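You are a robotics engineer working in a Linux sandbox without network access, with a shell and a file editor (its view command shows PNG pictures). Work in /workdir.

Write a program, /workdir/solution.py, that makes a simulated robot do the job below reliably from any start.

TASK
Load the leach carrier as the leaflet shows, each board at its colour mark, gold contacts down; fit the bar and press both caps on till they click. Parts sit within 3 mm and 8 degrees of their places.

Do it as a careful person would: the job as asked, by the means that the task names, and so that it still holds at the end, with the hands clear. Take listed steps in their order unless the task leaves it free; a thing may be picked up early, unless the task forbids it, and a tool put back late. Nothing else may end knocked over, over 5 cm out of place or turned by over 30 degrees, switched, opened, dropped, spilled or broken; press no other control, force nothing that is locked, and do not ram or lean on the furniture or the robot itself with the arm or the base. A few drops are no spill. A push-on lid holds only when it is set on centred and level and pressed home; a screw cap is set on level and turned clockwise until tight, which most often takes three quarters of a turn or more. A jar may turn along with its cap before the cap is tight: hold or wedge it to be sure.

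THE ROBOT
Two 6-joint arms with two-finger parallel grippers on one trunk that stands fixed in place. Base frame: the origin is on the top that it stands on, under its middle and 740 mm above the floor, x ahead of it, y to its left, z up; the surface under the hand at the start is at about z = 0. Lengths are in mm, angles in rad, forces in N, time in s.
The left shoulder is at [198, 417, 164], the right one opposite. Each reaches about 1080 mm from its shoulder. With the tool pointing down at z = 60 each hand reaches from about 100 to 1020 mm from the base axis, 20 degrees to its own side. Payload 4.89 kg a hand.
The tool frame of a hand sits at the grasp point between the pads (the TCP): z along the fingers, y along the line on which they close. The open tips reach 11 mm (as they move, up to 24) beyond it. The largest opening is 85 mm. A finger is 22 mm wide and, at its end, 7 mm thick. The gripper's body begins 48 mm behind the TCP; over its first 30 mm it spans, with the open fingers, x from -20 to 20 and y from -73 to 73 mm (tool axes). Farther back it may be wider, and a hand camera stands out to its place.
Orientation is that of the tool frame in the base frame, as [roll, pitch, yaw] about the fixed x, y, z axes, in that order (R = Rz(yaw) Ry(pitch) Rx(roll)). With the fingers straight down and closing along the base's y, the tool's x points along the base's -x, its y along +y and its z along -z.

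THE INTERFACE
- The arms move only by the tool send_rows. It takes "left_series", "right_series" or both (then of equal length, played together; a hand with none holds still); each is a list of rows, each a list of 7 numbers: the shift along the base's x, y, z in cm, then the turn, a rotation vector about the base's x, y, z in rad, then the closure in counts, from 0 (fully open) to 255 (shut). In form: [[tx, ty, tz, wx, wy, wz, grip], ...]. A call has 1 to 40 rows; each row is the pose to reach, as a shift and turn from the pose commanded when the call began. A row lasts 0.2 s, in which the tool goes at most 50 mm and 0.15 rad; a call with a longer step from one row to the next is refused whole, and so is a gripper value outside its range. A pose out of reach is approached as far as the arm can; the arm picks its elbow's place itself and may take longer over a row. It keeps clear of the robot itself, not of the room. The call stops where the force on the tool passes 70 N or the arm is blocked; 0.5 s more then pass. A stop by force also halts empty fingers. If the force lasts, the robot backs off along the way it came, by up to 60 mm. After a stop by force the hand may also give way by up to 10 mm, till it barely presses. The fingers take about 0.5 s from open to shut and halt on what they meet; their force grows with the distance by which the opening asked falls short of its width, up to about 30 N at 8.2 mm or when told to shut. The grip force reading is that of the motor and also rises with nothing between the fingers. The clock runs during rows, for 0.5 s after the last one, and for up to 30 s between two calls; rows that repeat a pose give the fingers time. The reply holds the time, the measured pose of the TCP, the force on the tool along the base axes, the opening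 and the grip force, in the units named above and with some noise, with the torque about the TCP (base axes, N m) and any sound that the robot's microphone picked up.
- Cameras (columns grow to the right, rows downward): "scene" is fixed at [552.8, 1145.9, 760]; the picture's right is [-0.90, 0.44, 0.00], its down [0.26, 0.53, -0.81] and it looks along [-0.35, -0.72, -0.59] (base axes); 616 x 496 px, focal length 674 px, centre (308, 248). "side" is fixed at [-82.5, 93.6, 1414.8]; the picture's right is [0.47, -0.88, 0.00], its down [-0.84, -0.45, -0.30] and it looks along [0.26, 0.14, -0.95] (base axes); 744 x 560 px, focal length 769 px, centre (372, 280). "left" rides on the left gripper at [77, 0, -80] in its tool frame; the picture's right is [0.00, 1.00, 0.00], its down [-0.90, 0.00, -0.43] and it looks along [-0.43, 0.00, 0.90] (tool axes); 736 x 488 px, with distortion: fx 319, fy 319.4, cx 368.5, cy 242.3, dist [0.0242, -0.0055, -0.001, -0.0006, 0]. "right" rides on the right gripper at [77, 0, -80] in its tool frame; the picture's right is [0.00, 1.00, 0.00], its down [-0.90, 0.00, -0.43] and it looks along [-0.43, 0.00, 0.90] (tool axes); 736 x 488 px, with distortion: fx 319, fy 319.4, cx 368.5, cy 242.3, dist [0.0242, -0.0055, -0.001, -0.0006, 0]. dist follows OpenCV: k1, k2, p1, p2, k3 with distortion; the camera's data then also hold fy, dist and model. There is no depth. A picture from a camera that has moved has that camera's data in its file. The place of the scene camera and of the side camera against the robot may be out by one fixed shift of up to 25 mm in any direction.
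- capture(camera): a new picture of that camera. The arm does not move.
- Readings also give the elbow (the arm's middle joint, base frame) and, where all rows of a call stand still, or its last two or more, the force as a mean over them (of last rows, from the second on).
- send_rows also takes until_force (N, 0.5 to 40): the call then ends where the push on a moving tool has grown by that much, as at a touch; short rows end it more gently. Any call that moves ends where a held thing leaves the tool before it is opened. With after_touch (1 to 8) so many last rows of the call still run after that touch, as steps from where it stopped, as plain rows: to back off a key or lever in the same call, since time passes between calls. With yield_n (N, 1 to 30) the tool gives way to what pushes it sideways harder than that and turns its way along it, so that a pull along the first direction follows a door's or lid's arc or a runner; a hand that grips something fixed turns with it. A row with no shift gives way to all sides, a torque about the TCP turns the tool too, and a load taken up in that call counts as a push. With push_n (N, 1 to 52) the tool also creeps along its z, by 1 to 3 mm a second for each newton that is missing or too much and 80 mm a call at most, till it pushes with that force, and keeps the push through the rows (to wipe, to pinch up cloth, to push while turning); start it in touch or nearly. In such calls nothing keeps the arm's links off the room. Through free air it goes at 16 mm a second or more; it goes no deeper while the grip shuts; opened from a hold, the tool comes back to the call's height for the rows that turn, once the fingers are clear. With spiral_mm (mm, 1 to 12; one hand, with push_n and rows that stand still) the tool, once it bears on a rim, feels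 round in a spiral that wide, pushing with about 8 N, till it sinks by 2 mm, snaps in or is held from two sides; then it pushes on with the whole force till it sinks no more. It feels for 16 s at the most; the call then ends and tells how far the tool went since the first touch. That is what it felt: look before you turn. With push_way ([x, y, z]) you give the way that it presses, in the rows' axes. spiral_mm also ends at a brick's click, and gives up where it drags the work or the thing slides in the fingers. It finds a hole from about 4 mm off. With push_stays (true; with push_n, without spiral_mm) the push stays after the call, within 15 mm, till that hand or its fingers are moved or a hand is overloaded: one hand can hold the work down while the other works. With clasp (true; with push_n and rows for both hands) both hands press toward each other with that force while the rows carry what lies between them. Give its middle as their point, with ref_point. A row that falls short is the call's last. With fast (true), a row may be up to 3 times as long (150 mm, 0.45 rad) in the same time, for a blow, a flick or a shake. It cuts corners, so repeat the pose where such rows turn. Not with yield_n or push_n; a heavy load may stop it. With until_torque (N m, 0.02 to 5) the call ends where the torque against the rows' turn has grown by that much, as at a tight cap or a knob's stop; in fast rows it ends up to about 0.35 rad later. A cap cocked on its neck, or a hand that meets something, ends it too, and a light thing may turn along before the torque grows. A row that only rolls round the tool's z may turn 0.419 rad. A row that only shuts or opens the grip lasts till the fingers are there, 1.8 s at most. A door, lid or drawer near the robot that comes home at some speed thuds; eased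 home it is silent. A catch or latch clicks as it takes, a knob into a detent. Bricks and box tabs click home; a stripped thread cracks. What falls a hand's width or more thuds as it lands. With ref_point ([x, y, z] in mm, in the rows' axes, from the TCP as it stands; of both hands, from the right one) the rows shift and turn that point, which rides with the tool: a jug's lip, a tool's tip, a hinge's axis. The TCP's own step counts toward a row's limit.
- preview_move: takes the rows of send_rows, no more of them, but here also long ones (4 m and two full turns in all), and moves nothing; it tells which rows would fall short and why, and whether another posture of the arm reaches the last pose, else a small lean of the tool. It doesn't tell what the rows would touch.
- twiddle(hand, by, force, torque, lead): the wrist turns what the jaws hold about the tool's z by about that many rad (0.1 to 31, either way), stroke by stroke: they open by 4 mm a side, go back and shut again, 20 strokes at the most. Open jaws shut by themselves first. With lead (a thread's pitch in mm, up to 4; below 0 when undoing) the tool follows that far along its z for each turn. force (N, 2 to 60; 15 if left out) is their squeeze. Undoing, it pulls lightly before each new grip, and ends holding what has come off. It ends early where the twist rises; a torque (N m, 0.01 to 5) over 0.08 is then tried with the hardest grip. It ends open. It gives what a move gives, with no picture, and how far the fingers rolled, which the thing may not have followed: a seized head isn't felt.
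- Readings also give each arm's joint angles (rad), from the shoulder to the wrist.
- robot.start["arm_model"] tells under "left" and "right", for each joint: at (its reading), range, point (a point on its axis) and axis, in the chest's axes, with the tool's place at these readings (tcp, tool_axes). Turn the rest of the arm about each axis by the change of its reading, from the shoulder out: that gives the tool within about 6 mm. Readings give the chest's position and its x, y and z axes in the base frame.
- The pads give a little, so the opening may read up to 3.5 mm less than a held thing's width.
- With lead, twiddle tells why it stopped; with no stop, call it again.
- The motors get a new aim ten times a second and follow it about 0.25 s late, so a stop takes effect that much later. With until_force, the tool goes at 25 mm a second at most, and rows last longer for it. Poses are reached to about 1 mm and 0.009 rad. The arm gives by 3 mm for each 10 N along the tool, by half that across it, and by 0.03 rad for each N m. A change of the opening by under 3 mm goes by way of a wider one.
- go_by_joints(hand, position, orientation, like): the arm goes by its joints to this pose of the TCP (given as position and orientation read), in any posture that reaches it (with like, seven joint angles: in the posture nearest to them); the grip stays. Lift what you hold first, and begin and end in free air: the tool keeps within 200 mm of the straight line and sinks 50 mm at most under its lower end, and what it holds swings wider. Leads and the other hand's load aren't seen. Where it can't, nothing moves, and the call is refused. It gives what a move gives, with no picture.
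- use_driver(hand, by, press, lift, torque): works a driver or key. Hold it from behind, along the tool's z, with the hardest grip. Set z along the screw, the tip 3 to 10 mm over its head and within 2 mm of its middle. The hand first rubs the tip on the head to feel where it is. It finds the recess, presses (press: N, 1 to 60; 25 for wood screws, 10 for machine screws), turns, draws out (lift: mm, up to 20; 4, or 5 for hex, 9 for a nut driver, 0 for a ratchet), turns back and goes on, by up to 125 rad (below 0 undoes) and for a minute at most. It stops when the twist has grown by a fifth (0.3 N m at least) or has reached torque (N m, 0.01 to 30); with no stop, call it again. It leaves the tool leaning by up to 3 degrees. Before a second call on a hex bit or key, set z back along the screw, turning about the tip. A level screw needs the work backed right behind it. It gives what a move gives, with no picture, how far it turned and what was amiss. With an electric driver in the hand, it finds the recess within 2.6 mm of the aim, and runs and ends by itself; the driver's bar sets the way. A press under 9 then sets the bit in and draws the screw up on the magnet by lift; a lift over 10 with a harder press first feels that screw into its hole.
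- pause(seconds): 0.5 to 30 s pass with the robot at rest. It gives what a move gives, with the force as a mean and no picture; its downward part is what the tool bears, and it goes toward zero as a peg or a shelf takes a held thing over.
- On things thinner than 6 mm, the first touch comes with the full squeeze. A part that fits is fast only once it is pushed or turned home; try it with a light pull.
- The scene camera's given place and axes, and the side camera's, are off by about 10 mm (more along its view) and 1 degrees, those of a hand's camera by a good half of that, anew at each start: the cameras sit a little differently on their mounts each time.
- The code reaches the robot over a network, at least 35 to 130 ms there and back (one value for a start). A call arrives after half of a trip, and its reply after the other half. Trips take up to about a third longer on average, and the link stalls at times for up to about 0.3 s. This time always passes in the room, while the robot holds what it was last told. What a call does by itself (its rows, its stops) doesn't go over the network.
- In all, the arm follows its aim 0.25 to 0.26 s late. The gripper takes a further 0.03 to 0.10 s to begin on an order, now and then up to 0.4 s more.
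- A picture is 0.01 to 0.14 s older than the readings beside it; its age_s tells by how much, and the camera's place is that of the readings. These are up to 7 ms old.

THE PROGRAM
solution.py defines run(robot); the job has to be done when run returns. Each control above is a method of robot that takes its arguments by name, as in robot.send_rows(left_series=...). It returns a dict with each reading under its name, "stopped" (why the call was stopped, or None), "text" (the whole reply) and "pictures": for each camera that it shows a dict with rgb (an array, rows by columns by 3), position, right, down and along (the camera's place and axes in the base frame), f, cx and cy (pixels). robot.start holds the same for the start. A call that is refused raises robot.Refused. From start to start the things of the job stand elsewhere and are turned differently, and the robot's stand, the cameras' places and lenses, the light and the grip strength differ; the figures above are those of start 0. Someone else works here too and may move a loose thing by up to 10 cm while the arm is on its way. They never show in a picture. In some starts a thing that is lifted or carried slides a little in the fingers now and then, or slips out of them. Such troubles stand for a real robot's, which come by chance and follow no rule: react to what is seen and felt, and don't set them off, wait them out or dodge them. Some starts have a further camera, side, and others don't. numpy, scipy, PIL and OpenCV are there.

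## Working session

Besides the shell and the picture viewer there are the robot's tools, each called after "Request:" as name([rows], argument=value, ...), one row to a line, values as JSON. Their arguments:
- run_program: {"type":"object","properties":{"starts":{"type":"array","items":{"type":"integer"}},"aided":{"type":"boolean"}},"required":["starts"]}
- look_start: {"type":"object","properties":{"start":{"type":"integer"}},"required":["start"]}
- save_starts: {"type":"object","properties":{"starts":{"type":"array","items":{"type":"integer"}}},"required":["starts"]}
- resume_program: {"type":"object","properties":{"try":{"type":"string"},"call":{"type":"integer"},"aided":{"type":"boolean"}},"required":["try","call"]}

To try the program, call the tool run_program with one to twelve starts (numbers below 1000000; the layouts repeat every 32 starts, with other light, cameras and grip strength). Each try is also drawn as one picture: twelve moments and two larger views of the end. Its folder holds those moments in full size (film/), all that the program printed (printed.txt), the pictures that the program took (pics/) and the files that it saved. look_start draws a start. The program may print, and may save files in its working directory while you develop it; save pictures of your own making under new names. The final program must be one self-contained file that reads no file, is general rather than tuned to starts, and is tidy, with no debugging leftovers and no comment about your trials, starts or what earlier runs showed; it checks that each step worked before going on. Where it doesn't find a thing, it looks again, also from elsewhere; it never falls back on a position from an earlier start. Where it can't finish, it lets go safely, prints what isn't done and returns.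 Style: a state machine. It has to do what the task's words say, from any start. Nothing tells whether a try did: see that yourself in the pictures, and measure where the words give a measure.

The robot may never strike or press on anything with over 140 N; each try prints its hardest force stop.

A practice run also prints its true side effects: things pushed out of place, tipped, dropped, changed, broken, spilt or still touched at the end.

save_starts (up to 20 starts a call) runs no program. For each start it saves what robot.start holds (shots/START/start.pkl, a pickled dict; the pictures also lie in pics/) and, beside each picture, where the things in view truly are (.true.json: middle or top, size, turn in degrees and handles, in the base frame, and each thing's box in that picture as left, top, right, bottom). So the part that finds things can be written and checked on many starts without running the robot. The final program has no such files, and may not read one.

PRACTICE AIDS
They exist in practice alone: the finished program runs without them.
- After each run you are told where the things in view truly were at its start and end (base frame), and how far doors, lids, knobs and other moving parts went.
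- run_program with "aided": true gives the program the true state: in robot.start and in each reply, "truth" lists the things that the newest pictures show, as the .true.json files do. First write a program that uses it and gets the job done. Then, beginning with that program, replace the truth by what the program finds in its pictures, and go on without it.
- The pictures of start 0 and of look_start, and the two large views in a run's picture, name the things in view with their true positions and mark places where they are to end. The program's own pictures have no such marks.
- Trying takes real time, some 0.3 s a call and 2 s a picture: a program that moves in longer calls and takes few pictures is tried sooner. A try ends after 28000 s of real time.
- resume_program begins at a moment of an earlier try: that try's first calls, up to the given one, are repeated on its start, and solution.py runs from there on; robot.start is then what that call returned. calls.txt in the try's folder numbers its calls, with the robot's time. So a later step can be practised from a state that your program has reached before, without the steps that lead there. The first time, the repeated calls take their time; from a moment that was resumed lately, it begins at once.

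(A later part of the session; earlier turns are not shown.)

```bash
cd /workdir; cat src/p1_geometry.py; cat dev_tail.py; cat build.py; cat e6.py m1.py e10.py; cat t21.py
```

```text
"""Loads the leach carrier: dividers, boards, clamp bar and caps, in the leaflet's order.

Everything is found with the two hand cameras, which are first calibrated on the carrier.
Lengths are in mm and angles in rad; a pose is a 4 x 4 matrix in the base frame.
"""
import itertools
from collections import Counter
from dataclasses import dataclass, field
from enum import Enum, auto

import cv2
import numpy as np
from scipy.optimize import least_squares
from scipy.spatial.transform import Rotation

# The carrier and the racks are trays with like slots. A tray's x runs across its slots and its y
# along them; the carrier's x points to its red end.
TRAY_TOP = 17.0
TRAY_HALF_WIDTH = 74.9
SLOT_HALF_MOUTH = 3.35
STOP_TOP = 14.0
SLOT_FLOOR = 8.0
CARRIER_PITCH = 20.0
CARRIER_HALF_LENGTH = 141.0
RACK_PITCH = 22.0
POST_X = 128.0
POST_SHOULDER = 39.0
PIN_TOP = 58.0

# A board's frame lies in the middle of its top edge, with x along it and y toward its chips.
BOARD_HEIGHT = 30.0
CONTACTS_HEIGHT = 4.0
BOARD_TOP = SLOT_FLOOR + BOARD_HEIGHT
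BOARD_LENGTH = {"yellow": 140.0, "green": 133.35, "blue": 67.6, "red": 133.35}
HALF_SLOT_Y = 35.9
LOADING_ORDER = ("yellow", "green", "blue", "red")
SLOT_COLOURS = 3 * ["green"] + ["yellow"] + 3 * ["blue"] + ["yellow"] + 3 * ["red"]

BAR_HALF_LENGTH = 142.5
BAR_HALF_WIDTH = 15.0
BAR_THICKNESS = 8.0
BAR_HOLE_RADIUS = 4.8
HANDLE_TOP = 48.0
HANDLE_WIDTH = 14.0
# The plate, the handle and its legs, each as its middle and its half size in the bar's frame.
BAR_BLOCKS = np.array([((0, 0, 4), (142.5, 15, 4)), ((0, 0, 42), (55, 7, 6)), ((-49, 0, 22), (6, 7, 14)), ((49, 0, 22), (6, 7, 14))])
CAP_RADIUS = 11.0
CAP_HEIGHT = 16.0

# The robot.
ARM_BASE = {"left": np.array([60.0, 420.0]), "right": np.array([60.0, -420.0])}
MAST = np.array([0.0, 0.0])
SHOULDER_HEIGHT = 164.0
WRIST_OFFSET = 127.0
WRIST_LENGTH = 242.0
CAMERA_LEAN = 0.445
FULL_GAP = 85.0
BENCH_GREY = np.array([108.0, 111.0, 115.0])
BENCH_MIDDLE = np.array([270.0, 130.0, 0.0])
WORK_AREA = ((20.0, 620.0), (-400.0, 660.0))
CAP_AREA = ((-20.0, 720.0), (-460.0, 720.0))


class Trouble(Exception):
    """A step did not work out."""


def pose(x=0.0, y=0.0, z=0.0, yaw=0.0, pitch=0.0, roll=0.0):
    result = np.eye(4)
    result[:3, :3] = Rotation.from_euler("xyz", [roll, pitch, yaw]).as_matrix()
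    result[:3, 3] = x, y, z
    return result


def twist(vector):
    """The pose for a rotation vector followed by a shift."""
    result = np.eye(4)
    result[:3, :3] = Rotation.from_rotvec(vector[:3]).as_matrix()
    result[:3, 3] = vector[3:]
    return result


def shifted(frame, shift):
    result = frame.copy()
    result[:3, 3] += shift
    return result


def raised(frame, height):
    return shifted(frame, (0.0, 0.0, height))


def inverse(frame):
    return np.linalg.inv(frame)


def apply(frame, points):
    return np.asarray(points, float) @ frame[:3, :3].T + frame[:3, 3]


def turn_between(start, end):
    return Rotation.from_matrix(end[:3, :3] @ start[:3, :3].T).as_rotvec()


def heading(frame):
    """The yaw of a frame, read from its y axis."""
    return np.arctan2(-frame[0, 1], frame[1, 1])


def wrap(angle):
    return (angle + np.pi) % (2 * np.pi) - np.pi


def distance(a, b):
    return float(np.linalg.norm(np.asarray(a)[:2] - np.asarray(b)[:2]))


def lattice(xs, ys, zs):
    """All points with these coordinates, as an n x 3 array."""
    return np.stack(np.meshgrid(xs, ys, zs, indexing="ij"), -1).reshape(-1, 3).astype(float)


def circle(count):
    angles = np.arange(count) * 2 * np.pi / count
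    return np.stack([np.cos(angles), np.sin(angles), np.zeros(count)], 1)


FINGERS_DOWN = pose(yaw=np.pi, roll=np.pi)
HALF_TURN = pose(yaw=np.pi)
CAMERA_ON_TOOL = pose(77.0, 0.0, -80.0, pitch=-CAMERA_LEAN) @ pose(yaw=np.pi / 2)


def tool_pose(x, y, z, yaw=0.0, pitch=0.0):
    """A tool pointing down, its camera behind it as seen along yaw."""
    return pose(x, y, z, yaw, pitch) @ FINGERS_DOWN


def tip_reach(gap):
    """How far the fingertips stand beyond the TCP at this opening."""
    return 24.0 - 13.0 * (max(gap, 0.0) / FULL_GAP) ** 2.5


FINGERTIPS = (0.0, 0.0, tip_reach(0.0))


def lowest_tip(tool):
    """The level of the lowest corner of the shut fingertips."""
    return apply(tool, np.add(FINGERTIPS, [(-11, 0, 0), (11, 0, 0)]))[:, 2].min()


@dataclass(eq=False)
class Berth:
    """The room for one board in a tray."""
    tray: "Tray"
    x: float
    y: float
    colour: str
    chips: int = 1
    filled: bool = False

    @property
    def length(self):
        return BOARD_LENGTH[self.colour]

    @property
    def frame(self):
        return self.tray.frame @ pose(self.x, self.y, BOARD_TOP, -self.chips * np.pi / 2)


@dataclass(eq=False)
class Stray:
    """A board that is in no berth, at the frame where it was last known to be."""
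    colour: str
    frame: np.ndarray

    @property
    def length(self):
        return BOARD_LENGTH[self.colour]

    @property
    def centre(self):
        return apply(self.frame, (0.0, 0.0, -BOARD_HEIGHT / 2))


@dataclass(eq=False)
class Tray:
    frame: np.ndarray
    slots: int
    is_carrier: bool = False
    berths: list = field(default_factory=list)
    bar_fitted: bool = False

    @property
    def pitch(self):
        return CARRIER_PITCH if self.is_carrier else RACK_PITCH

    @property
    def slot_xs(self):
        return (np.arange(self.slots) - (self.slots - 1) / 2) * self.pitch

    @property
    def half_length(self):
        return CARRIER_HALF_LENGTH if self.is_carrier else self.slots * RACK_PITCH / 2

    @property
    def centre(self):
        return self.frame[:3, 3]

    def covers(self, points, margin=0.0):
        local = np.abs(apply(inverse(self.frame), points))
        return (local[..., 0] < self.half_length + margin) & (local[..., 1] < TRAY_HALF_WIDTH + margin)

    def blocks(self, lean=0.0):
        """What stands on the tray, as boxes (lowest corner, highest corner) in its frame."""
        boxes = [((b.x - 2 - lean, b.y - b.length / 2 - 1, TRAY_TOP), (b.x + 2 + lean, b.y + b.length / 2 + 1, BOARD_TOP))
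                 for b in self.berths if b.filled]
        if self.is_carrier:
            boxes += [((x - 12, -12, TRAY_TOP), (x + 12, 12, PIN_TOP + 6)) for x in (-POST_X, POST_X)]
        if self.bar_fitted:
            boxes += [((-145, -17, POST_SHOULDER), (145, 17, POST_SHOULDER + BAR_THICKNESS)),
                      ((-57, -8, POST_SHOULDER), (57, 8, POST_SHOULDER + HANDLE_TOP))]
        return boxes

    def in_sight(self, eye, points):
        """Which points nothing on the tray hides from the eye, all in the tray's frame."""
        clear = np.ones(len(points), bool)
        rays = eye - points
        rays[np.abs(rays) < 1e-6] = 1e-6
        for low, high in self.blocks(lean=2.0):
            a, b = (np.array(low) - points) / rays, (np.array(high) - points) / rays
            enter, leave = np.minimum(a, b).max(1), np.maximum(a, b).min(1)
            clear &= (enter > leave) | (leave <= 0)
        return clear

    def hides(self, eye, point):
        return not self.in_sight(apply(inverse(self.frame), eye), apply(inverse(self.frame), [point]))[0]


def ground_level(points, trays):
    return TRAY_TOP * np.any([tray.covers(points) for tray in trays], 0)


def obstructed(points, trays):
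    """Whether any of these points lies in the bench, in a tray or in what stands on one."""
    for tray in trays:
        local = apply(inverse(tray.frame), points)
        if any(np.all((local > low) & (local < high), 1).any() for low, high in tray.blocks()):
            return True
    return bool(np.any(points[:, 2] < ground_level(points, trays)))


def fingers_fit(tool, gap, trays):
    """Whether there is room for both fingers at this opening."""
    points = [lattice(np.linspace(-11, 11, 8), side * (gap / 2 + np.linspace(0, min(7 + 1.2 * up, 10 + 0.45 * up), 9)),
                      [tip_reach(gap) - up]) for side in (-1, 1) for up in (1, 4, 8, 14, 20, 30, 42)]
    return not obstructed(apply(tool, np.concatenate(points)), trays)


def berths_of(tray, x, colour):
    ys = (-HALF_SLOT_Y, HALF_SLOT_Y) if colour == "blue" else (0.0,)
    return [Berth(tray, x, y, colour) for y in ys]


def new_carrier(frame):
    carrier = Tray(frame, len(SLOT_COLOURS), is_carrier=True)
    for x, colour in zip(carrier.slot_xs, SLOT_COLOURS):
        carrier.berths += berths_of(carrier, x, colour)
    return carrier


# ---- dev only ----
import time as _time, pickle as _pickle, traceback as _tb, sys as _sys
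np.set_printoptions(precision=3, suppress=True, linewidth=200, legacy='1.25')
_log = open('log.txt', 'w')
_D = dict(clock=0.0, truth={}, n=0, meta=[], t0=_time.time())
def trace_log(*a): print('%7.1f' % _D['clock'], *a, file=_log, flush=True)
class _Proxy:
    def __init__(s, r):
        s._r = r; s.start = dict(r.start); s.Refused = r.Refused; s.start['pictures'] = {'left': None, 'right': None, **r.start['pictures']}
    def __getattr__(s, name):
        f = getattr(s._r, name)
        def call(**kw):
            _D['n'] += 1
            if _D['n'] > _D.get('cap', 1600): raise SystemError('call cap')
            try: r = f(**kw)
            except s.Refused as e:
                trace_log('#%d' % _D['n'], name, 'REFUSED', str(e)[:200]); raise
            _D['clock'] = r.get('clock', _D['clock'])
            if name == 'capture':
                pic = r['pictures'][kw['camera']]
                fr = _sys._getframe(1); names = []; hand = fr.f_locals.get('self')
                while fr and len(names) < 4: names.append(fr.f_code.co_name); fr = fr.f_back
                k = len(_D['meta'])
                _D['meta'].append(dict(k=k, call=_D['n'], by=names, hand=kw['camera'], gap=getattr(hand, 'gap', 85), mount=getattr(hand, 'mount', None), gains=getattr(hand, 'gains', 1.0), tool=getattr(hand, 'tool', None), truth=r.get('truth'), pic={a: b for a, b in pic.items() if a != 'rgb'}))
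                _pickle.dump(_D['meta'], open('meta.pkl', 'wb'))
                _D['truth'] = r.get('truth')
                trace_log('#%d' % _D['n'], 'PIC', k, kw['camera'], names[1:3])
                job = _D.get('job')
                if r.get('truth') and names[1] in ('insert_board', 'pick_board'):
                    T = _D['meta'][-1]['tool']; F = T @ job.held if names[1] == 'insert_board' else job.transfer.source.frame
                    q = min(r['truth'], key=lambda q: np.linalg.norm(apply(inverse(F), q['centre']) - (0, 0, -15)))
                    trace_log('TRUE', names[1][:4], (apply(inverse(F), q['centre']) + (0, 0, 15)).round(1), q['tilt'])
            elif name == 'preview_move':
                if 'fall short' in r['text']: trace_log('#%d' % _D['n'], 'preview', r['text'][:170])
            else:
                h = 'left' if 'left_series' in kw else 'right'
                extra = [l for l in r['text'].split('\n') if not l.startswith(('left', 'right', 'chest', 'clock', 'stopped in'))]
                trace_log('#%d' % _D['n'], ' mv', h[0], len(kw.get(h + '_series', [])), r[h + '_position'], 'F', r[h + '_force'], r[h + '_ft_torque'], 'gap', r[h + '_finger_gap'], r[h + '_finger_force'], {k: v for k, v in kw.items() if 'series' not in k} or '', (r['stopped'] or '')[:110], extra or '')
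                hd = _sys._getframe(1).f_locals.get('self')
                if r.get('truth') and getattr(hd, 'holding', False):
                    ro, pi_, ya = r[h + '_orientation']; T = inverse(pose(*r[h + '_position'], ya, pi_, ro))
                    q = min(r['truth'], key=lambda q: np.linalg.norm(apply(T, q['centre']) * (0.3, 2, 1) - (0, 0, 25)))
                    trace_log('INHAND', q['name'][:5], apply(T, q['centre']).round().astype(int), q['tilt'], 'z', q['foot_top_z'][0])
            return r
        return call
def _mk(name): return globals()[name].__new__(globals()[name])
class _P(_pickle.Pickler):
    def persistent_id(s, o):
        if isinstance(o, _Proxy): return ('robot',)
        if isinstance(o, type) and globals().get(o.__name__) is o and o.__module__ == __name__: return ('cls', o.__name__)
        if isinstance(o, State): return ('state', o.name)
        if isinstance(o, dict) and 'rgb' in o: return ('pic',)
        return None
class _U(_pickle.Unpickler):
    def persistent_load(s, k):
        return {'robot': lambda: _D['robot'], 'cls': lambda: globals()[k[1]], 'state': lambda: State[k[1]], 'pic': lambda: None}[k[0]]()
def checkpoint(job, state):
    _D['job'] = job
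    trace_log('==', state.name, 'after call', _D['n'])
    _D.setdefault('ck', {})
    import io
    f = io.BytesIO(); _P(f).dump((job, state)); _D['ck'][_D['n']] = f.getvalue()
    _pickle.dump(_D['ck'], open('ck.pkl', 'wb'))
def restore(robot, path, call):
    import io
    _D['robot'] = robot; _D['n'] = call
    job, state = _U(io.BytesIO(_pickle.load(open(path, 'rb'))[call])).load()
    for h in job.hands:
        h._note(robot.start)
    return job, state
def resume(robot, job, state): return job, state
_run = run
def run(robot):
    try: _run(_Proxy(robot))
    except Exception:
        print(_tb.format_exc()[-900:]); trace_log(_tb.format_exc())
    print('calls', _D['n'], 'pics', len(_D['meta']), 'real %.0f' % (_time.time() - _D['t0']))
import glob,sys,re
s=''.join(open(f).read() for f in sorted(glob.glob('/workdir/src/p*.py')))
if 'final' in sys.argv:
    s=''.join(l for l in s.splitlines(True) if not l.rstrip().endswith('#DBG'))
    assert 'trace_log' not in s and 'checkpoint' not in s
else:
    s+=open('/workdir/dev_tail.py').read()
    for a in sys.argv[1:]: s+='\n'+open(a).read()
compile(s,'solution.py','exec')
open('/workdir/solution.py','w').write(s); print(len(s.splitlines()),'lines')
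# emulated drops (dev only): MODES cycles through kinds of drop for the first pick of each board
_rise=Hand.rise; _ck=checkpoint; _E=dict(k=0,state=None)
def tr(name=None):
    for q in _D['truth'] or []:
        if (q['tilt']>7 or (q['centre'][2] not in (23,24,29) and 'bar' not in q['name'])): trace_log('   T',q['name'][:6],q['centre'],q['yaw'],q['tilt'],q['foot_top_z'])
def checkpoint(job,state):
    _E['job'],_E['state']=job,state
    if state.name.endswith('STRAY') and state is not State.FIND_STRAY: tr()
    _ck(job,state)
def rise(self,height=SAFE_HEIGHT):
    job=_E.get('job')
    if self.holding and not _E.get('busy') and _E['state'] is State.PICK_BOARD and job.visits[State.INSERT_BOARD]==0 and job.visits[State.FIND_STRAY]==0:
        _E['busy']=True
        rng=_E.setdefault('rng',np.random.default_rng(int(abs(job.carrier.centre[0]))+SEED))
        mode=MODES[_E['k']%len(MODES)]; _E['k']+=1
        src=job.transfer.source; T=self.tool; trace_log('EMULATE',mode,src.colour)
        if mode=='lean':
            nb=[b for b in src.tray.berths if b.filled and abs(abs(b.x-src.x)-22)<1 and abs(b.y-src.y)<40]
            s=np.sign(nb[rng.integers(len(nb))].x-src.x) if nb else rng.choice([-1,1])
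            F=src.tray.frame@pose(src.x,0,16.5)
            self.move(raised(T,14)); self.move(raised(F@pose(pitch=0.45*s)@inverse(F)@raised(T,8.5),4.0))
        elif mode=='drop': self.move(raised(T,rng.uniform(25,70))@pose(0,rng.uniform(-4,4),0,0,0,rng.uniform(-.1,.1)))
        elif mode=='bench':
            _rise(self); self.try_travel(tool_pose(*(job.carrier.centre[:2]+(rng.uniform(120,190),rng.uniform(-160,160))),115,rng.uniform(-1,1)))
        elif mode=='carrier':
            _rise(self); self.travel(raised(job.transfer.target.frame@job.transfer.grasp,rng.uniform(40,65))@pose(0,rng.uniform(-10,10),0,rng.uniform(-.1,.1)))
        elif mode=='way':
            _rise(self); st=self.route(raised(job.transfer.target.frame@job.transfer.grasp,68)); P=self._path(st[:-1] or st,42,.13,True)
            n=int(rng.uniform(.15,.9)*len(P))+1
            self._send(P[:n][:38]); 
        _E['busy']=False
        if mode:
            self.set_gap(14); self.set_gap(0); raise Dropped(self.tool)
    _rise(self,height)
Hand.rise=rise
def resume(robot,job,state):
    return job,state
MODES=['drop','carrier','bench','lean','carrier','bench','way','lean','drop','carrier','way',None]; SEED=0
_D['cap']=450
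def resume(robot,job,state):
    job,state=restore(robot,'/workdir/runs/030_start35/ck.pkl',413)
    job.lean=None
    hand=job.use(job.holder)
    bar=job.easiest(job.bar_seats(),[hand])@inverse(BAR_GRASP)
    for dx,dy,dyaw in ((0,1.5,0),(0,0,.014),(2,0,0),(0,-2.5,0),(-1.5,1,-.012),(4,0,0),(-6,0.5,0),(1,1,.02),(0,0,0)):
        hand.travel(bar@pose(-45.0,0.0,55.0)@inverse(job.held)); job.sight_carrier(hand.look())
        seat=turned_like(job.carrier.frame@pose(z=POST_SHOULDER),bar)@pose(dx,dy,0,dyaw)@inverse(job.held)
        hand.move(raised(seat,55.0)); trace_log('EMULATE',dx,dy,dyaw)
        try: job.lower_over_pins(seat)
        except Trouble as e: trace_log('TROUBLE',e)
        hand.move(raised(hand.tool,40))
    return job,State.END
exec(open('off.py').read())
run=sys.argv[1]; M=load(run); ks=[int(k) for k in sys.argv[2].split(',')]; vs=[view_of(M[k]) for k in ks]
job=job_at(run,int(sys.argv[3])); p=np.array(eval(sys.argv[4])+(17,),float)
t=time.time(); F=find_fallen_bar(vs,job.trays,p,110); print(time.time()-t)
if F is not None: print('centre',apply(F,(0,0,24)))
ims=[]
for k,v in zip(ks,vs):
    im=cv2.resize(cv2.imread(M[k]['file']),None,fx=3,fy=3,interpolation=cv2.INTER_CUBIC); c=v.project(p if F is None else F[:3,3])*3
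    if F is not None:
        for q in v.project(apply(F,bar_outline(6.0)[0])): cv2.circle(im,tuple(((q+.5)*3).astype(int).tolist()),1,(0,0,255),-1)
    x,y=np.clip(c-(600,200),0,(1000,1060)).astype(int); ims.append(im[y:y+400,x:x+1200])
cv2.imwrite('v/a.png',np.vstack(ims[-2:]))
```

```bash
cd /workdir; cat src/p2_vision.py; cat off.py; cat sm.py lg.py show.py
```

```text
# ---------------------------------------------------------------------------------------------
# Cameras and edge fitting

class View:
    """A picture from a hand camera. mount is the camera's measured error against the place that it reports."""

    def __init__(self, picture, tool, gap, mount=None, gains=1.0):
        self.lens, self.tool, self.gap = picture, tool, gap
        self.rgb = np.asarray(picture["rgb"], np.float32) * gains
        self.grey = self.rgb[..., :2].mean(2)
        self.reported = pose(*picture["position"])
        self.reported[:3, :3] = Rotation.from_matrix(np.stack([picture[k] for k in ("right", "down", "along")], 1)).as_matrix()
        self.margin = 10.0 if mount is None else 3.0
        self.remount(np.zeros(6) if mount is None else mount)

    def remount(self, mount):
        self.frame = self.reported @ twist(mount)
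        self.eye = self.frame[:3, 3]

    def project(self, points):
        local = (np.asarray(points, float) - self.eye) @ self.frame[:3, :3]
        depth = np.maximum(local[..., 2], 1e-3)
        x, y = np.clip(local[..., 0] / depth, -2, 2), np.clip(local[..., 1] / depth, -2, 2)
        k1, k2, p1, p2, k3 = self.lens.get("dist", np.zeros(5))
        r2 = x * x + y * y
        gain = 1 + r2 * (k1 + r2 * (k2 + r2 * k3))
        x, y = x * gain + 2 * p1 * x * y + p2 * (r2 + 2 * x * x), y * gain + p1 * (r2 + 2 * y * y) + 2 * p2 * x * y
        return np.stack([self.lens["cx"] + self.lens["f"] * x,
                         self.lens["cy"] + self.lens.get("fy", self.lens["f"]) * y], -1)

    def shows(self, points, border=6.0):
        """Which points fall within the picture and are not behind the gripper."""
        to_tool = inverse(self.tool)
        eye, local = apply(to_tool, self.eye), apply(to_tool, points)
        tip, half, m = tip_reach(self.gap), self.gap / 2, self.margin
        pixels, size = self.project(points), np.array(self.grey.shape[::-1])
        seen = np.all((pixels > border) & (pixels < size - 1 - border), -1)
        for x in (13.0, 0.0, -13.0):
            share = (eye[0] - x) / np.maximum(eye[0] - local[..., 0], 1e-3)
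            y = np.abs(eye[1] + share * (local[..., 1] - eye[1]))
            z = eye[2] + share * (local[..., 2] - eye[2])
            finger = (z < tip + m) & (y > half - m) & (y < half + 14 + m)
            linkage = (z < tip - 34 + m) & (y < half + 55 + m) & (y > half - 25 - m)
            seen &= (share > 1) | ~(finger | linkage | (z < -44 + m))
        return seen

    def sample(self, points, image=None):
        return read_pixels(self.rgb if image is None else image, self.project(points))


def read_pixels(image, pixels):
    """The image's values at an array of pixel places (n x 2 or n x m x 2)."""
    grid = pixels.astype(np.float32).reshape(pixels.shape[0], -1, 2)
    values = cv2.remap(image, grid, None, cv2.INTER_CUBIC, borderMode=cv2.BORDER_REPLICATE)
    return values.reshape(pixels.shape[:-1] + image.shape[2:])


def unit(vectors):
    return vectors / np.maximum(np.linalg.norm(vectors, axis=-1, keepdims=True), 1e-9)


def colour_masks(rgb, least_saturation=0.42):
    """For each colour of the job, which of these values have it."""
    hsv = cv2.cvtColor(np.clip(rgb, 0, 255).astype(np.float32).reshape(-1, 1, 3), cv2.COLOR_RGB2HSV)
    hue, saturation, value = (hsv[..., k].reshape(rgb.shape[:-1]) for k in range(3))
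    vivid = (saturation > least_saturation) & (saturation * value > np.minimum(14, 50 * least_saturation))
    return {"yellow": vivid & (hue > 34) & (hue < 62) & (saturation > 0.55),
            "green": vivid & (hue > 85) & (hue < 175),
            "blue": vivid & (hue > 210) & (hue < 265),
            "red": vivid & ((hue > 340) | (hue < 22)) & (saturation > 0.27),
            "orange": vivid & (hue > 6) & (hue < 32) & (saturation > 0.55)}


@dataclass
class Edges:
    """Points on a thing's level edges, with normals toward the brighter side and a kind each."""
    points: np.ndarray
    normals: np.ndarray
    kinds: np.ndarray

    @staticmethod
    def join(parts):
        """parts holds (points, normal or normals, kind)."""
        return Edges(np.concatenate([p for p, _, _ in parts]),
                     np.concatenate([np.broadcast_to(np.asarray(n, float), p.shape) for p, n, _ in parts]),
                     np.concatenate([np.full(len(p), kind) for p, _, kind in parts]))

    def __getitem__(self, chosen):
        return Edges(self.points[chosen], self.normals[chosen], self.kinds[chosen])


class Trace:
    """Where a view shows the edges that lie within reach (mm) of their expected places."""

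    def __init__(self, view, frame, edges, reach):
        self.view = view
        edges = edges[view.shows(apply(frame, edges.points))]
        self.expected = edges.kinds
        self.edges, self.pixels, self.across, self.scale = edges, np.zeros((0, 2)), np.zeros((0, 2)), np.zeros(0)
        if len(edges.kinds):
            self._search(frame, reach)

    def _search(self, frame, reach):
        view, edges = self.view, self.edges
        pixels = view.project(apply(frame, edges.points))
        along = unit(view.project(apply(frame, edges.points + np.cross(edges.normals, (0, 0, 1.0)))) - pixels)
        across = along[:, ::-1] * (-1, 1)
        scale = np.sum(across * (view.project(apply(frame, edges.points + edges.normals)) - pixels), 1)
        across, scale = across * np.sign(scale)[:, None], np.abs(scale)
        limit = np.clip(reach * scale, 2.0, 45.0)
        offsets = np.arange(-limit.max() - 1, limit.max() + 1.01, 0.25)
        lines = pixels[:, None] + offsets[None, :, None] * across[:, None]
        profile = np.mean([read_pixels(view.grey, lines + k * along[:, None]) for k in (-1.2, 0, 1.2)], 0)
        slope, offsets = profile[:, 6:] - profile[:, :-6], offsets[3:-3]
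        inner = np.where(np.abs(offsets[1:-1]) <= limit[:, None], slope[:, 1:-1], 0)
        peaks = (inner >= slope[:, :-2]) & (inner > slope[:, 2:]) & (inner > 0.3 * inner.max(1, keepdims=True))
        # A slot's mouth is the outermost of the steps that lead down into the slot.
        outermost = peaks.shape[1] - np.argmax(peaks[:, ::-1], 1)
        best = np.where(edges.kinds == "slot", outermost, np.argmax(inner * peaks, 1) + 1)
        rows = np.arange(len(best))
        a, b, c = slope[rows, best - 1], slope[rows, best], slope[rows, best + 1]
        offset = offsets[best] + 0.25 * np.clip((a - c) / np.minimum(2 * (a - 2 * b + c), -1e-6), -1, 1)
        found = peaks.any(1) & (b > 2.0 + 0.035 * np.abs(profile).max(1))
        self.edges, self.across, self.scale = edges[found], across[found], scale[found]
        self.pixels = (pixels + offset[:, None] * across)[found]

    def errors(self, frame):
        """How far (mm) each found edge lies from where this frame puts it."""
        return np.sum((self.view.project(apply(frame, self.edges.points)) - self.pixels) * self.across, 1) / self.scale

    def support(self, frame, kind, tolerance=0.8):
        """The number of points of this kind that agree with the frame, and their share."""
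        agree = np.abs(self.errors(frame)) < np.maximum(tolerance, 0.8 / self.scale)
        count = int(np.sum(agree & (self.edges.kinds == kind)))
        return count, count / max(np.sum(self.expected == kind), 1)


def slid(frame, step):
    """The frame moved within its own xy plane; the turn is given as mm at 100 mm."""
    return frame @ pose(step[0], step[1], 0.0, step[2] / 100)


def fit_flat(trace, frame, softness):
    """The frame, slid and turned to match the trace best."""
    def errors(step):
        return np.r_[trace.errors(slid(frame, step)), 0.02 * step]
    return slid(frame, least_squares(errors, np.zeros(3), loss="cauchy", f_scale=softness).x)


def fit_mount(traces, frame, mount, softness):
    """The flat frame and the camera's mounting error that match the traces best."""
    def errors(x):
        for trace in traces:
            trace.view.remount(x[3:] * scales)
        return np.concatenate([t.errors(slid(frame, x[:3])) for t in traces] + [0.02 * x[3:]])
    scales = np.array([0.002, 0.002, 0.002, 1.0, 1.0, 1.0])
    best = least_squares(errors, np.r_[np.zeros(3), mount / scales], loss="cauchy", f_scale=softness).x
    errors(best)
    return slid(frame, best[:3]), best[3:] * scales


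class TopView:
    """A view redrawn as seen from above on the level z: rows run along x and columns along y."""

    def __init__(self, view, z, area=WORK_AREA, step=2.0):
        xs, ys = np.arange(*area[0], step), np.arange(*area[1], step)
        self.step, self.eye = step, view.eye
        self.points = lattice(xs, ys, [z]).reshape(len(xs), len(ys), 3)
        self.valid = view.shows(self.points, 2.0)
        for spot, radius in ((ARM_BASE["left"], 85), (ARM_BASE["right"], 85), (MAST, 55)):
            self.valid &= ~self.near(spot, radius)
        pixels_per_step = step * view.lens["f"] / (view.eye[2] - z)
        smooth = cv2.GaussianBlur(view.rgb, (0, 0), max(0.4 * pixels_per_step, 0.3))
        self.rgb = np.clip(view.sample(self.points, smooth), 0, 255)

    def near(self, point, radius):
        return np.linalg.norm(self.points[..., :2] - point[:2], axis=-1) < radius

    def against_bench(self, level):
        """The logarithm of a level against that of the bench, which fills much of any view."""
        level = np.log(level + 10)
        return level - (np.median(level[self.valid]) if self.valid.any() else 0.0)

    def warmth(self, closed=True):
        """How far the colour leans from the bench's toward the carrier's cream, even in the boards' shade."""
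        warmth = np.clip((self.against_bench(self.rgb[..., :2].max(2)) - self.against_bench(self.rgb[..., 2])) / 0.12, 0, 1)
        return cv2.morphologyEx(warmth * self.valid, cv2.MORPH_CLOSE, np.ones((5, 5))) if closed else warmth

    def darkness(self):
        return np.clip(-self.against_bench(self.rgb.min(2)) / 0.9, 0, 1)

    def bareness(self):
        """Where the view shows nothing but the grey bench."""
        level = self.rgb.max(2)
        return self.valid & (np.abs(self.against_bench(level) + 0.1) < 0.45) & (np.ptp(self.rgb, axis=2) < 4 + 0.2 * level)

    def places(self, points):
        """The rows and columns, with their fractions, in which points on any level appear."""
        corner = self.points[0, 0]
        spread = (self.eye[2] - corner[2]) / (self.eye[2] - points[..., 2:])
        return (self.eye[:2] + (points[..., :2] - self.eye[:2]) * spread - corner[:2]) / self.step

    def cells(self, points):
        cells = np.clip(np.round(self.places(points)), 0, np.subtract(self.valid.shape, 1)).astype(np.int32)
        return cells[..., 0], cells[..., 1]

    def pick(self, layer, points):
        """The layer's values at these points, zero outside the view."""
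        cells = (np.asarray(points)[:, 1::-1] - self.points[0, 0, 1::-1]) / self.step
        return cv2.remap(layer.astype(np.float32), cells[None].astype(np.float32), None, cv2.INTER_NEAREST)[0]

    def best_box(self, contrast, half_size, allowed):
        """The box around an allowed middle in which contrast stands out most on all sides: (score, frame)."""
        side = int(np.hypot(*self.valid.shape))
        length, width = (int(round(2 * h / self.step)) for h in half_size)
        rim = int(round(12 / self.step))
        layers = np.dstack([self.valid, contrast * self.valid, allowed]).astype(np.float32)

        def attempt(angle):
            warp = cv2.getRotationMatrix2D((self.valid.shape[1] / 2, self.valid.shape[0] / 2), np.degrees(angle), 1)
            warp[:, 2] += (side - np.array(self.valid.shape[::-1])) / 2
            turned = cv2.warpAffine(layers, warp, (side, side))
            body = cv2.blur(turned[..., :2], (width, length))
            inside = body[..., 1] / np.maximum(body[..., 0], 1e-3)
            flanks = []
            for axis, size, span in ((0, (width, rim), length), (1, (rim, length), width)):
                strip = cv2.blur(turned[..., :2], size)
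                level = np.where(strip[..., 0] > 0.15, strip[..., 1] / np.maximum(strip[..., 0], 1e-3), np.nan)
                for sign in (-1, 1):
                    flanks.append(np.nan_to_num(inside - np.roll(level, sign * (span + rim + 2) // 2, axis), nan=0.2))
            score = np.min(flanks, 0) + np.mean(flanks, 0)
            score[(body[..., 0] < 0.6) | (turned[..., 2] < 0.5)] = -9
            _, value, _, spot = cv2.minMaxLoc(score)
            column, row = cv2.invertAffineTransform(warp) @ (spot[0] - 0.5 * (1 - width % 2),
                                                             spot[1] - 0.5 * (1 - length % 2), 1)
            x, y = self.points[0, 0, :2] + self.step * np.array([row, column])
            return value, angle, pose(x, y, 0.0, -angle)

        rough = max((attempt(a) for a in np.radians(np.arange(0, 180, 6))), key=lambda r: r[0])
        score, _, frame = max((attempt(rough[1] + a) for a in np.radians([-3, -1.5, 0, 1.5, 3])), key=lambda r: r[0])
        return score, frame


def around(point, radius):
    return (point[0] - radius, point[0] + radius), (point[1] - radius, point[1] + radius)


# ---------------------------------------------------------------------------------------------
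# The carrier

def carrier_edges(carrier, frame, view, with_slots):
    """The edges of the carrier that the view can show if the carrier lies at this frame."""
    xs, ys = np.arange(-136.0, 137.0, 4.0), np.arange(-68.0, 69.0, 4.0)
    eye, parts = apply(inverse(frame), view.eye), []
    for s in (-1, 1):
        # The ends are bevelled: a steep view shows the bevel's foot, a flat one its top.
        steep = CARRIER_HALF_LENGTH - s * eye[0] < 0.6 * (eye[2] - TRAY_TOP)
        x, z = (CARRIER_HALF_LENGTH + 1.5, TRAY_TOP - 2.5) if steep else (CARRIER_HALF_LENGTH, TRAY_TOP)
        parts.append((lattice([s * x], ys, [z]), (-s, 0, 0), "red end" if s > 0 else "green end"))
        parts.append((lattice(xs, [s * TRAY_HALF_WIDTH], [TRAY_TOP]), (0, -s, 0), "rail"))
        if with_slots:
            mouths = lattice(carrier.slot_xs + s * SLOT_HALF_MOUTH, np.linspace(-62, 62, 16), [TRAY_TOP])
            parts.append((mouths, (s, 0, 0), "slot"))
    edges = Edges.join(parts)
    return edges[carrier.in_sight(eye, edges.points)]


def carrier_is_confirmed(trace, frame):
    """Whether enough edges are in view and all kinds agree with the frame, which a shift by a slot would not."""
    counts = {}
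    for kind, least, tolerance in (("rail", 0.7, 0.8), ("red end", 0.4, 1.2), ("green end", 0.4, 1.2), ("slot", 0.55, 0.8)):
        counts[kind], share = trace.support(frame, kind, tolerance)
        if share < least and np.sum(trace.expected == kind) >= 10:
            return False
    return counts["rail"] >= 8 and (counts["slot"] >= 30 or counts["red end"] + counts["green end"] >= 12)


def fit_carrier(view, carrier, guess, reach=6.0):
    """The carrier's exact frame near the guess, or None if the view doesn't show it there."""
    frame = guess
    for span, with_slots, softness in ((reach, False, 1.5), (reach / 2, False, 0.7), (2.5, True, 0.5), (1.5, True, 0.25)):
        trace = Trace(view, frame, carrier_edges(carrier, frame, view, with_slots), span)
        frame = fit_flat(trace, frame, softness)
    trace_log("fit", np.round(frame[:2, 3], 2), round(np.degrees(heading(frame)), 2), [(k, n, round(s, 2)) for k in ("rail", "red end", "green end", "slot") for n, s in [trace.support(frame, k)]])  #DBG
    near = distance(frame[:3, 3], guess[:3, 3]) < reach + 4
    return frame if near and carrier_is_confirmed(trace, frame) else None


def carrier_in_place(view, carrier, reach):
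    """Whether the carrier's long sides are still within reach of where they were, as far as the view can tell."""
    trace = Trace(view, carrier.frame, carrier_edges(carrier, carrier.frame, view, False), reach)
    if np.sum(trace.expected == "rail") < 8:
        return True
    trace_log("in place", trace.support(fit_flat(trace, carrier.frame, 1.0), "rail", 1.0), np.sum(trace.expected == "rail"))  #DBG
    return trace.support(fit_flat(trace, carrier.frame, 1.0), "rail", 1.0)[1] > 0.5


def turned_like(frame, other):
    """The frame, turned by half a turn if that brings it nearer to the other."""
    return frame if frame[:3, 0] @ other[:3, 0] >= 0 else frame @ HALF_TURN


def spot_carrier(view, carrier, point, radius):
    """A rough frame for the carrier, its middle within radius of the point; or None."""
    top = TopView(view, TRAY_TOP, around(point, radius + 180), 3.0)
    score, frame = top.best_box(top.warmth(), (CARRIER_HALF_LENGTH, TRAY_HALF_WIDTH), top.near(point, radius))
    trace_log("spot", round(score, 2), np.round(frame[:2, 3], 1), round(np.degrees(heading(frame)), 1))  #DBG
    return turned_like(frame, carrier.frame) if score > 0.4 else None


def mark_evidence(view, carrier):
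    """Above zero if the marks on a side face show red toward the carrier's x, below zero if green."""
    eye = apply(inverse(carrier.frame), view.eye)
    if abs(eye[1]) < TRAY_HALF_WIDTH + 0.1 * eye[2]:
        return 0.0
    evidence = 0.0
    for x, colour in zip(carrier.slot_xs, SLOT_COLOURS):
        points = apply(carrier.frame, lattice(x + np.arange(-5.0, 6.0), [np.sign(eye[1]) * TRAY_HALF_WIDTH],
                                              np.arange(4.0, 14.0)))
        if colour in ("red", "green") and view.shows(points).all():
            masks = colour_masks(view.sample(points))
            evidence += np.sign(x) * (masks["red"].mean() - masks["green"].mean())
    return evidence


def calibrate(views, carrier):
    """The camera's mounting error and the carrier's frame from several views of it, or None."""
    def refine(group, frame, mount, stages):
        for span, with_slots, softness in stages:
            traces = [Trace(view, frame, carrier_edges(carrier, frame, view, with_slots), span) for view in group]
            frame, mount = fit_mount(traces, frame, mount, softness)
        return [trace for trace in traces if carrier_is_confirmed(trace, frame)], frame, mount

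    close = [(5, False, 1.0), (2.5, True, 0.5), (1.5, True, 0.3)]
    found = []
    for view in views:
        rough = spot_carrier(view, carrier, carrier.centre, 45)
        if rough is not None:
            found += refine([view], rough, np.zeros(6), [(15, False, 2.5)] + close)[0]
    if not found:
        return None
    frame, mount = carrier.frame, np.zeros(6)
    for softness in (20.0, 3.0, 0.5):
        frame, mount = fit_mount(found, frame, mount, softness)
    for view in views:
        view.remount(mount)
    confirmed, frame, mount = refine(views, frame, mount, [(8, False, 1.0)] + close)
    trace_log("calibrated", len(found), len(confirmed), np.round(mount, 4).tolist(), np.round(frame[:2, 3], 2), round(np.degrees(heading(frame)), 2), [round(np.median(np.abs(t.errors(frame))), 2) for t in confirmed])  #DBG
    return (mount, frame) if len(confirmed) >= 3 else None


def white_balance(views, carrier):
    """Gains for the three channels that give the bench round the carrier its usual grey."""
    ring = apply(carrier.frame, lattice(np.arange(-200.0, 201, 8), np.arange(-140.0, 141, 8), [0.0]))
    ring = ring[~carrier.covers(ring, 15.0)]
    values = np.concatenate([view.sample(ring[view.shows(ring)]) for view in views])
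    return (BENCH_GREY / np.median(values, 0)).astype(np.float32)
import glob,pickle,json,time,sys,os,re
from PIL import Image
def trace_log(*a): print('   ',*a)
for f in sorted(glob.glob('/workdir/src/p*.py')): exec(compile(open(f).read(),f,'exec'))
from vw import grid,crop
np.set_printoptions(precision=3,suppress=True,linewidth=170,legacy='1.25')
def rundir(run):
    run=str(run).split(":"); return glob.glob(f"/workdir/runs/{int(run[0]):03d}_start{run[1] if len(run)>1 else chr(42)}")[0]
def load(run):
    d=rundir(run); M=pickle.load(open(d+'/meta.pkl','rb'))
    fs=[f for f in sorted(glob.glob(d+'/pics/*.png'),key=lambda f:int(os.path.basename(f).split('_')[0])) if not os.path.basename(f).startswith('000')]
    for m,f in zip(M,fs): m['file']=f
    return M
def view_of(m,mount='own'):
    p=dict(m['pic']); p['rgb']=np.array(Image.open(m['file']).convert('RGB'))
    return View(p,m['tool'] if 'tool' in m else old_tool(p),m['gap'],m['mount'] if isinstance(mount,str) else mount,m.get('gains',1.0))
import io
class _U(pickle.Unpickler):
    def persistent_load(s,k): return {'robot':lambda:None,'cls':lambda:globals()[k[1]],'state':lambda:State[k[1]] if k[1] in State.__members__ else None,'pic':lambda:None}[k[0]]()
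def job_at(run,call=None):
    ck=pickle.load(open(rundir(run)+'/ck.pkl','rb')); k=max(c for c in ck if call is None or c<=call)
    return _U(io.BytesIO(ck[k])).load()[0]

def old_tool(p):
    n=pose(*p['position']); n[:3,:3]=Rotation.from_matrix(np.stack([p[k] for k in ("right","down","along")],1)).as_matrix(); return n@inverse(CAMERA_ON_TOOL)
import sys,glob,re
for d in sorted(glob.glob(f"runs/{int(sys.argv[1]):03d}_start*"),key=lambda d:int(d.split('start')[1])):
    try: L=open(d+'/log.txt').read().splitlines()
    except: continue
    hs=[float(l.split()[3]) for l in L if 'HEIGHT True' in l]
    st=[l.split()[2] for l in L if l.split()[1:2]==['==']]
    odd={s:st.count(s) for s in set(st) if 'STRAY' in s or s in('RESEAT_BOARD','HAND_OVER','GIVE_UP')}
    print(d.split('/')[1],'pick',st.count('PICK_BOARD'),'ins',st.count('INSERT_BOARD'),'bar',st.count('PICK_BAR'),st.count('FIT_BAR'),'cap',st.count('FIT_CAP'),odd,'none',sum('end shift None' in l for l in L),[(l.split()[0],' '.join(l.split()[2:])[:60]) for l in L if 'TROUBLE' in l][:6])
import sys,re,glob
r=sys.argv[1].split(':'); d=glob.glob(f"runs/{int(r[0]):03d}_start{r[1]}")[0]
L=open(d+'/log.txt').read().splitlines()
if len(sys.argv)>3:
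    for l in L:
        try: t=float(l.split()[0])
        except: continue
        if float(sys.argv[2])<=t<=float(sys.argv[3]):
            l=re.sub(r'\s+',' ',l).replace('stopped in row','STOP').replace('the force on the tool changed by as much as was as','force')
            print(l[:170])
else:
    t0=float(sys.argv[2]) if len(sys.argv)>2 else 0; out=''; last=None
    for l in L:
        w=l.split()
        try: t=float(w[0])
        except: continue
        if t<t0: continue
        l=re.sub(r'\s+',' ',' '.join(w[1:]))
        if w[1]=='==':
            if w[2] in('CHOOSE_BOARD','SURVEY','CALIBRATE','READ_RACKS'): continue
            out+=f"\n{t:.0f} #{w[-1]} {w[2]}"
        elif w[1] in('T','stray','DRAG','TROUBLE','HEIGHT','EMULATE','HANDOVER','gold','LOWERED','CAP','end','TURN','lying'): out+=' | '+l[:95]
        elif w[2:3]==['PIC']: out+=' p'+w[3]
    print(out)
exec(open('off.py').read())
M=load(sys.argv[1]); ks=[int(a) for a in sys.argv[2].split(',')]; sc=float(sys.argv[3]) if len(sys.argv)>3 else .55
ims=[cv2.putText(cv2.resize(cv2.imread(M[k]['file']),None,fx=sc,fy=sc,interpolation=cv2.INTER_AREA),str(k),(5,20),0,.7,(0,255,0),2) for k in ks]
cv2.imwrite('v/a.png',grid(ims,min(len(ks),int(1300/736/sc) or 1)))
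```

```bash
cd /workdir; export OMP_NUM_THREADS=1 OPENBLAS_NUM_THREADS=1 MALLOC_TRIM_THRESHOLD_=1000000000 MALLOC_MMAP_THRESHOLD_=1000000000; cat t11.py | head -30; grep -l "FIND_STRAY" runs/035*/log.txt; timeout 500 python3 t11.py all 35:17 35:20 35:23 2>&1 | tail -12; python3 build.py
```

```text
exec(open('off.py').read())
def cases(runs):
    for r in runs:
        M=load(r); log=open(rundir(r)+'/log.txt').read().splitlines(); ks=[]; seen=set()
        for l in log:
            w=l.split()
            if w[1:3]==['==','FIND_STRAY']: call=int(w[-1]); ks=[]
            if w[2:3]==['PIC'] and 'views_around' in l: ks.append(int(w[3]))
            if w[1:2]==['stray'] and ks:
                job=job_at(r,call); st=job.stray; est=np.array(re.findall(r'-?[\d.]+',l[l.index('[')+1:l.index(']')]),float)
                qs=[q for k in ks for q in M[k]['truth'] if q['name'].startswith(st.colour) and not any(b.filled and np.linalg.norm(b.frame[:2,3]-q['centre'][:2])<5 and q['tilt']<8 for t in job.trays for b in t.berths)]
                q=min(qs,key=lambda q:np.linalg.norm(np.array(q['centre'])-est))
                key=tuple(np.round(np.array(q['centre'])/6))
                if key not in seen: yield r,ks[-3:],[view_of(M[k]) for k in ks[-3:]],st,job.trays,q
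                seen.add(key); ks=[]
def trace_log(*a):
    global last; last=a
if __name__=='__main__':
  for r,ks,views,st,trays,q in cases(sys.argv[2:]):
    if sys.argv[1]!='all' and st.colour!=sys.argv[1]: continue
    f=find_stray(views,st.colour,trays,np.array([*q['centre'][:2],17])+(10,10,0),110)
    if f is None: print(r,ks,'NONE',q['centre'],last); continue
    s=Stray(st.colour,f); lo=pose(yaw=-np.radians(q['yaw']))[:3,:3]@(s.centre-q['centre'])
    print(r,ks[0],st.colour[0],'z',q['centre'][2],'tilt',q['tilt'],'| err',lo.round(1),'tilt %.0f pitch %.1f yaw %.1f'%(np.degrees(np.arccos(abs(f[2,2]))),np.degrees(np.arcsin(f[2,0])),np.degrees(wrap(2*(np.arctan2(f[1,0],f[0,0])-np.radians(q['yaw'])))/2)),last[-2:])
runs/035_start17/log.txt
runs/035_start23/log.txt
35:17 15 y z 23.0 tilt 0 | err [1.7 0.5 2.8] tilt 2 pitch -0.0 yaw 0.1 (0.68, 0.88)
35:17 50 b z 23.0 tilt 0 | err [0.2 1.4 1.8] tilt 0 pitch 0.0 yaw -1.3 (0.78, 0.93)
35:23 18 y z 23.0 tilt 0 | err [-0.3  1.5  5.3] tilt 5 pitch 0.0 yaw -0.0 (0.81, 1.15)
2295 lines
```

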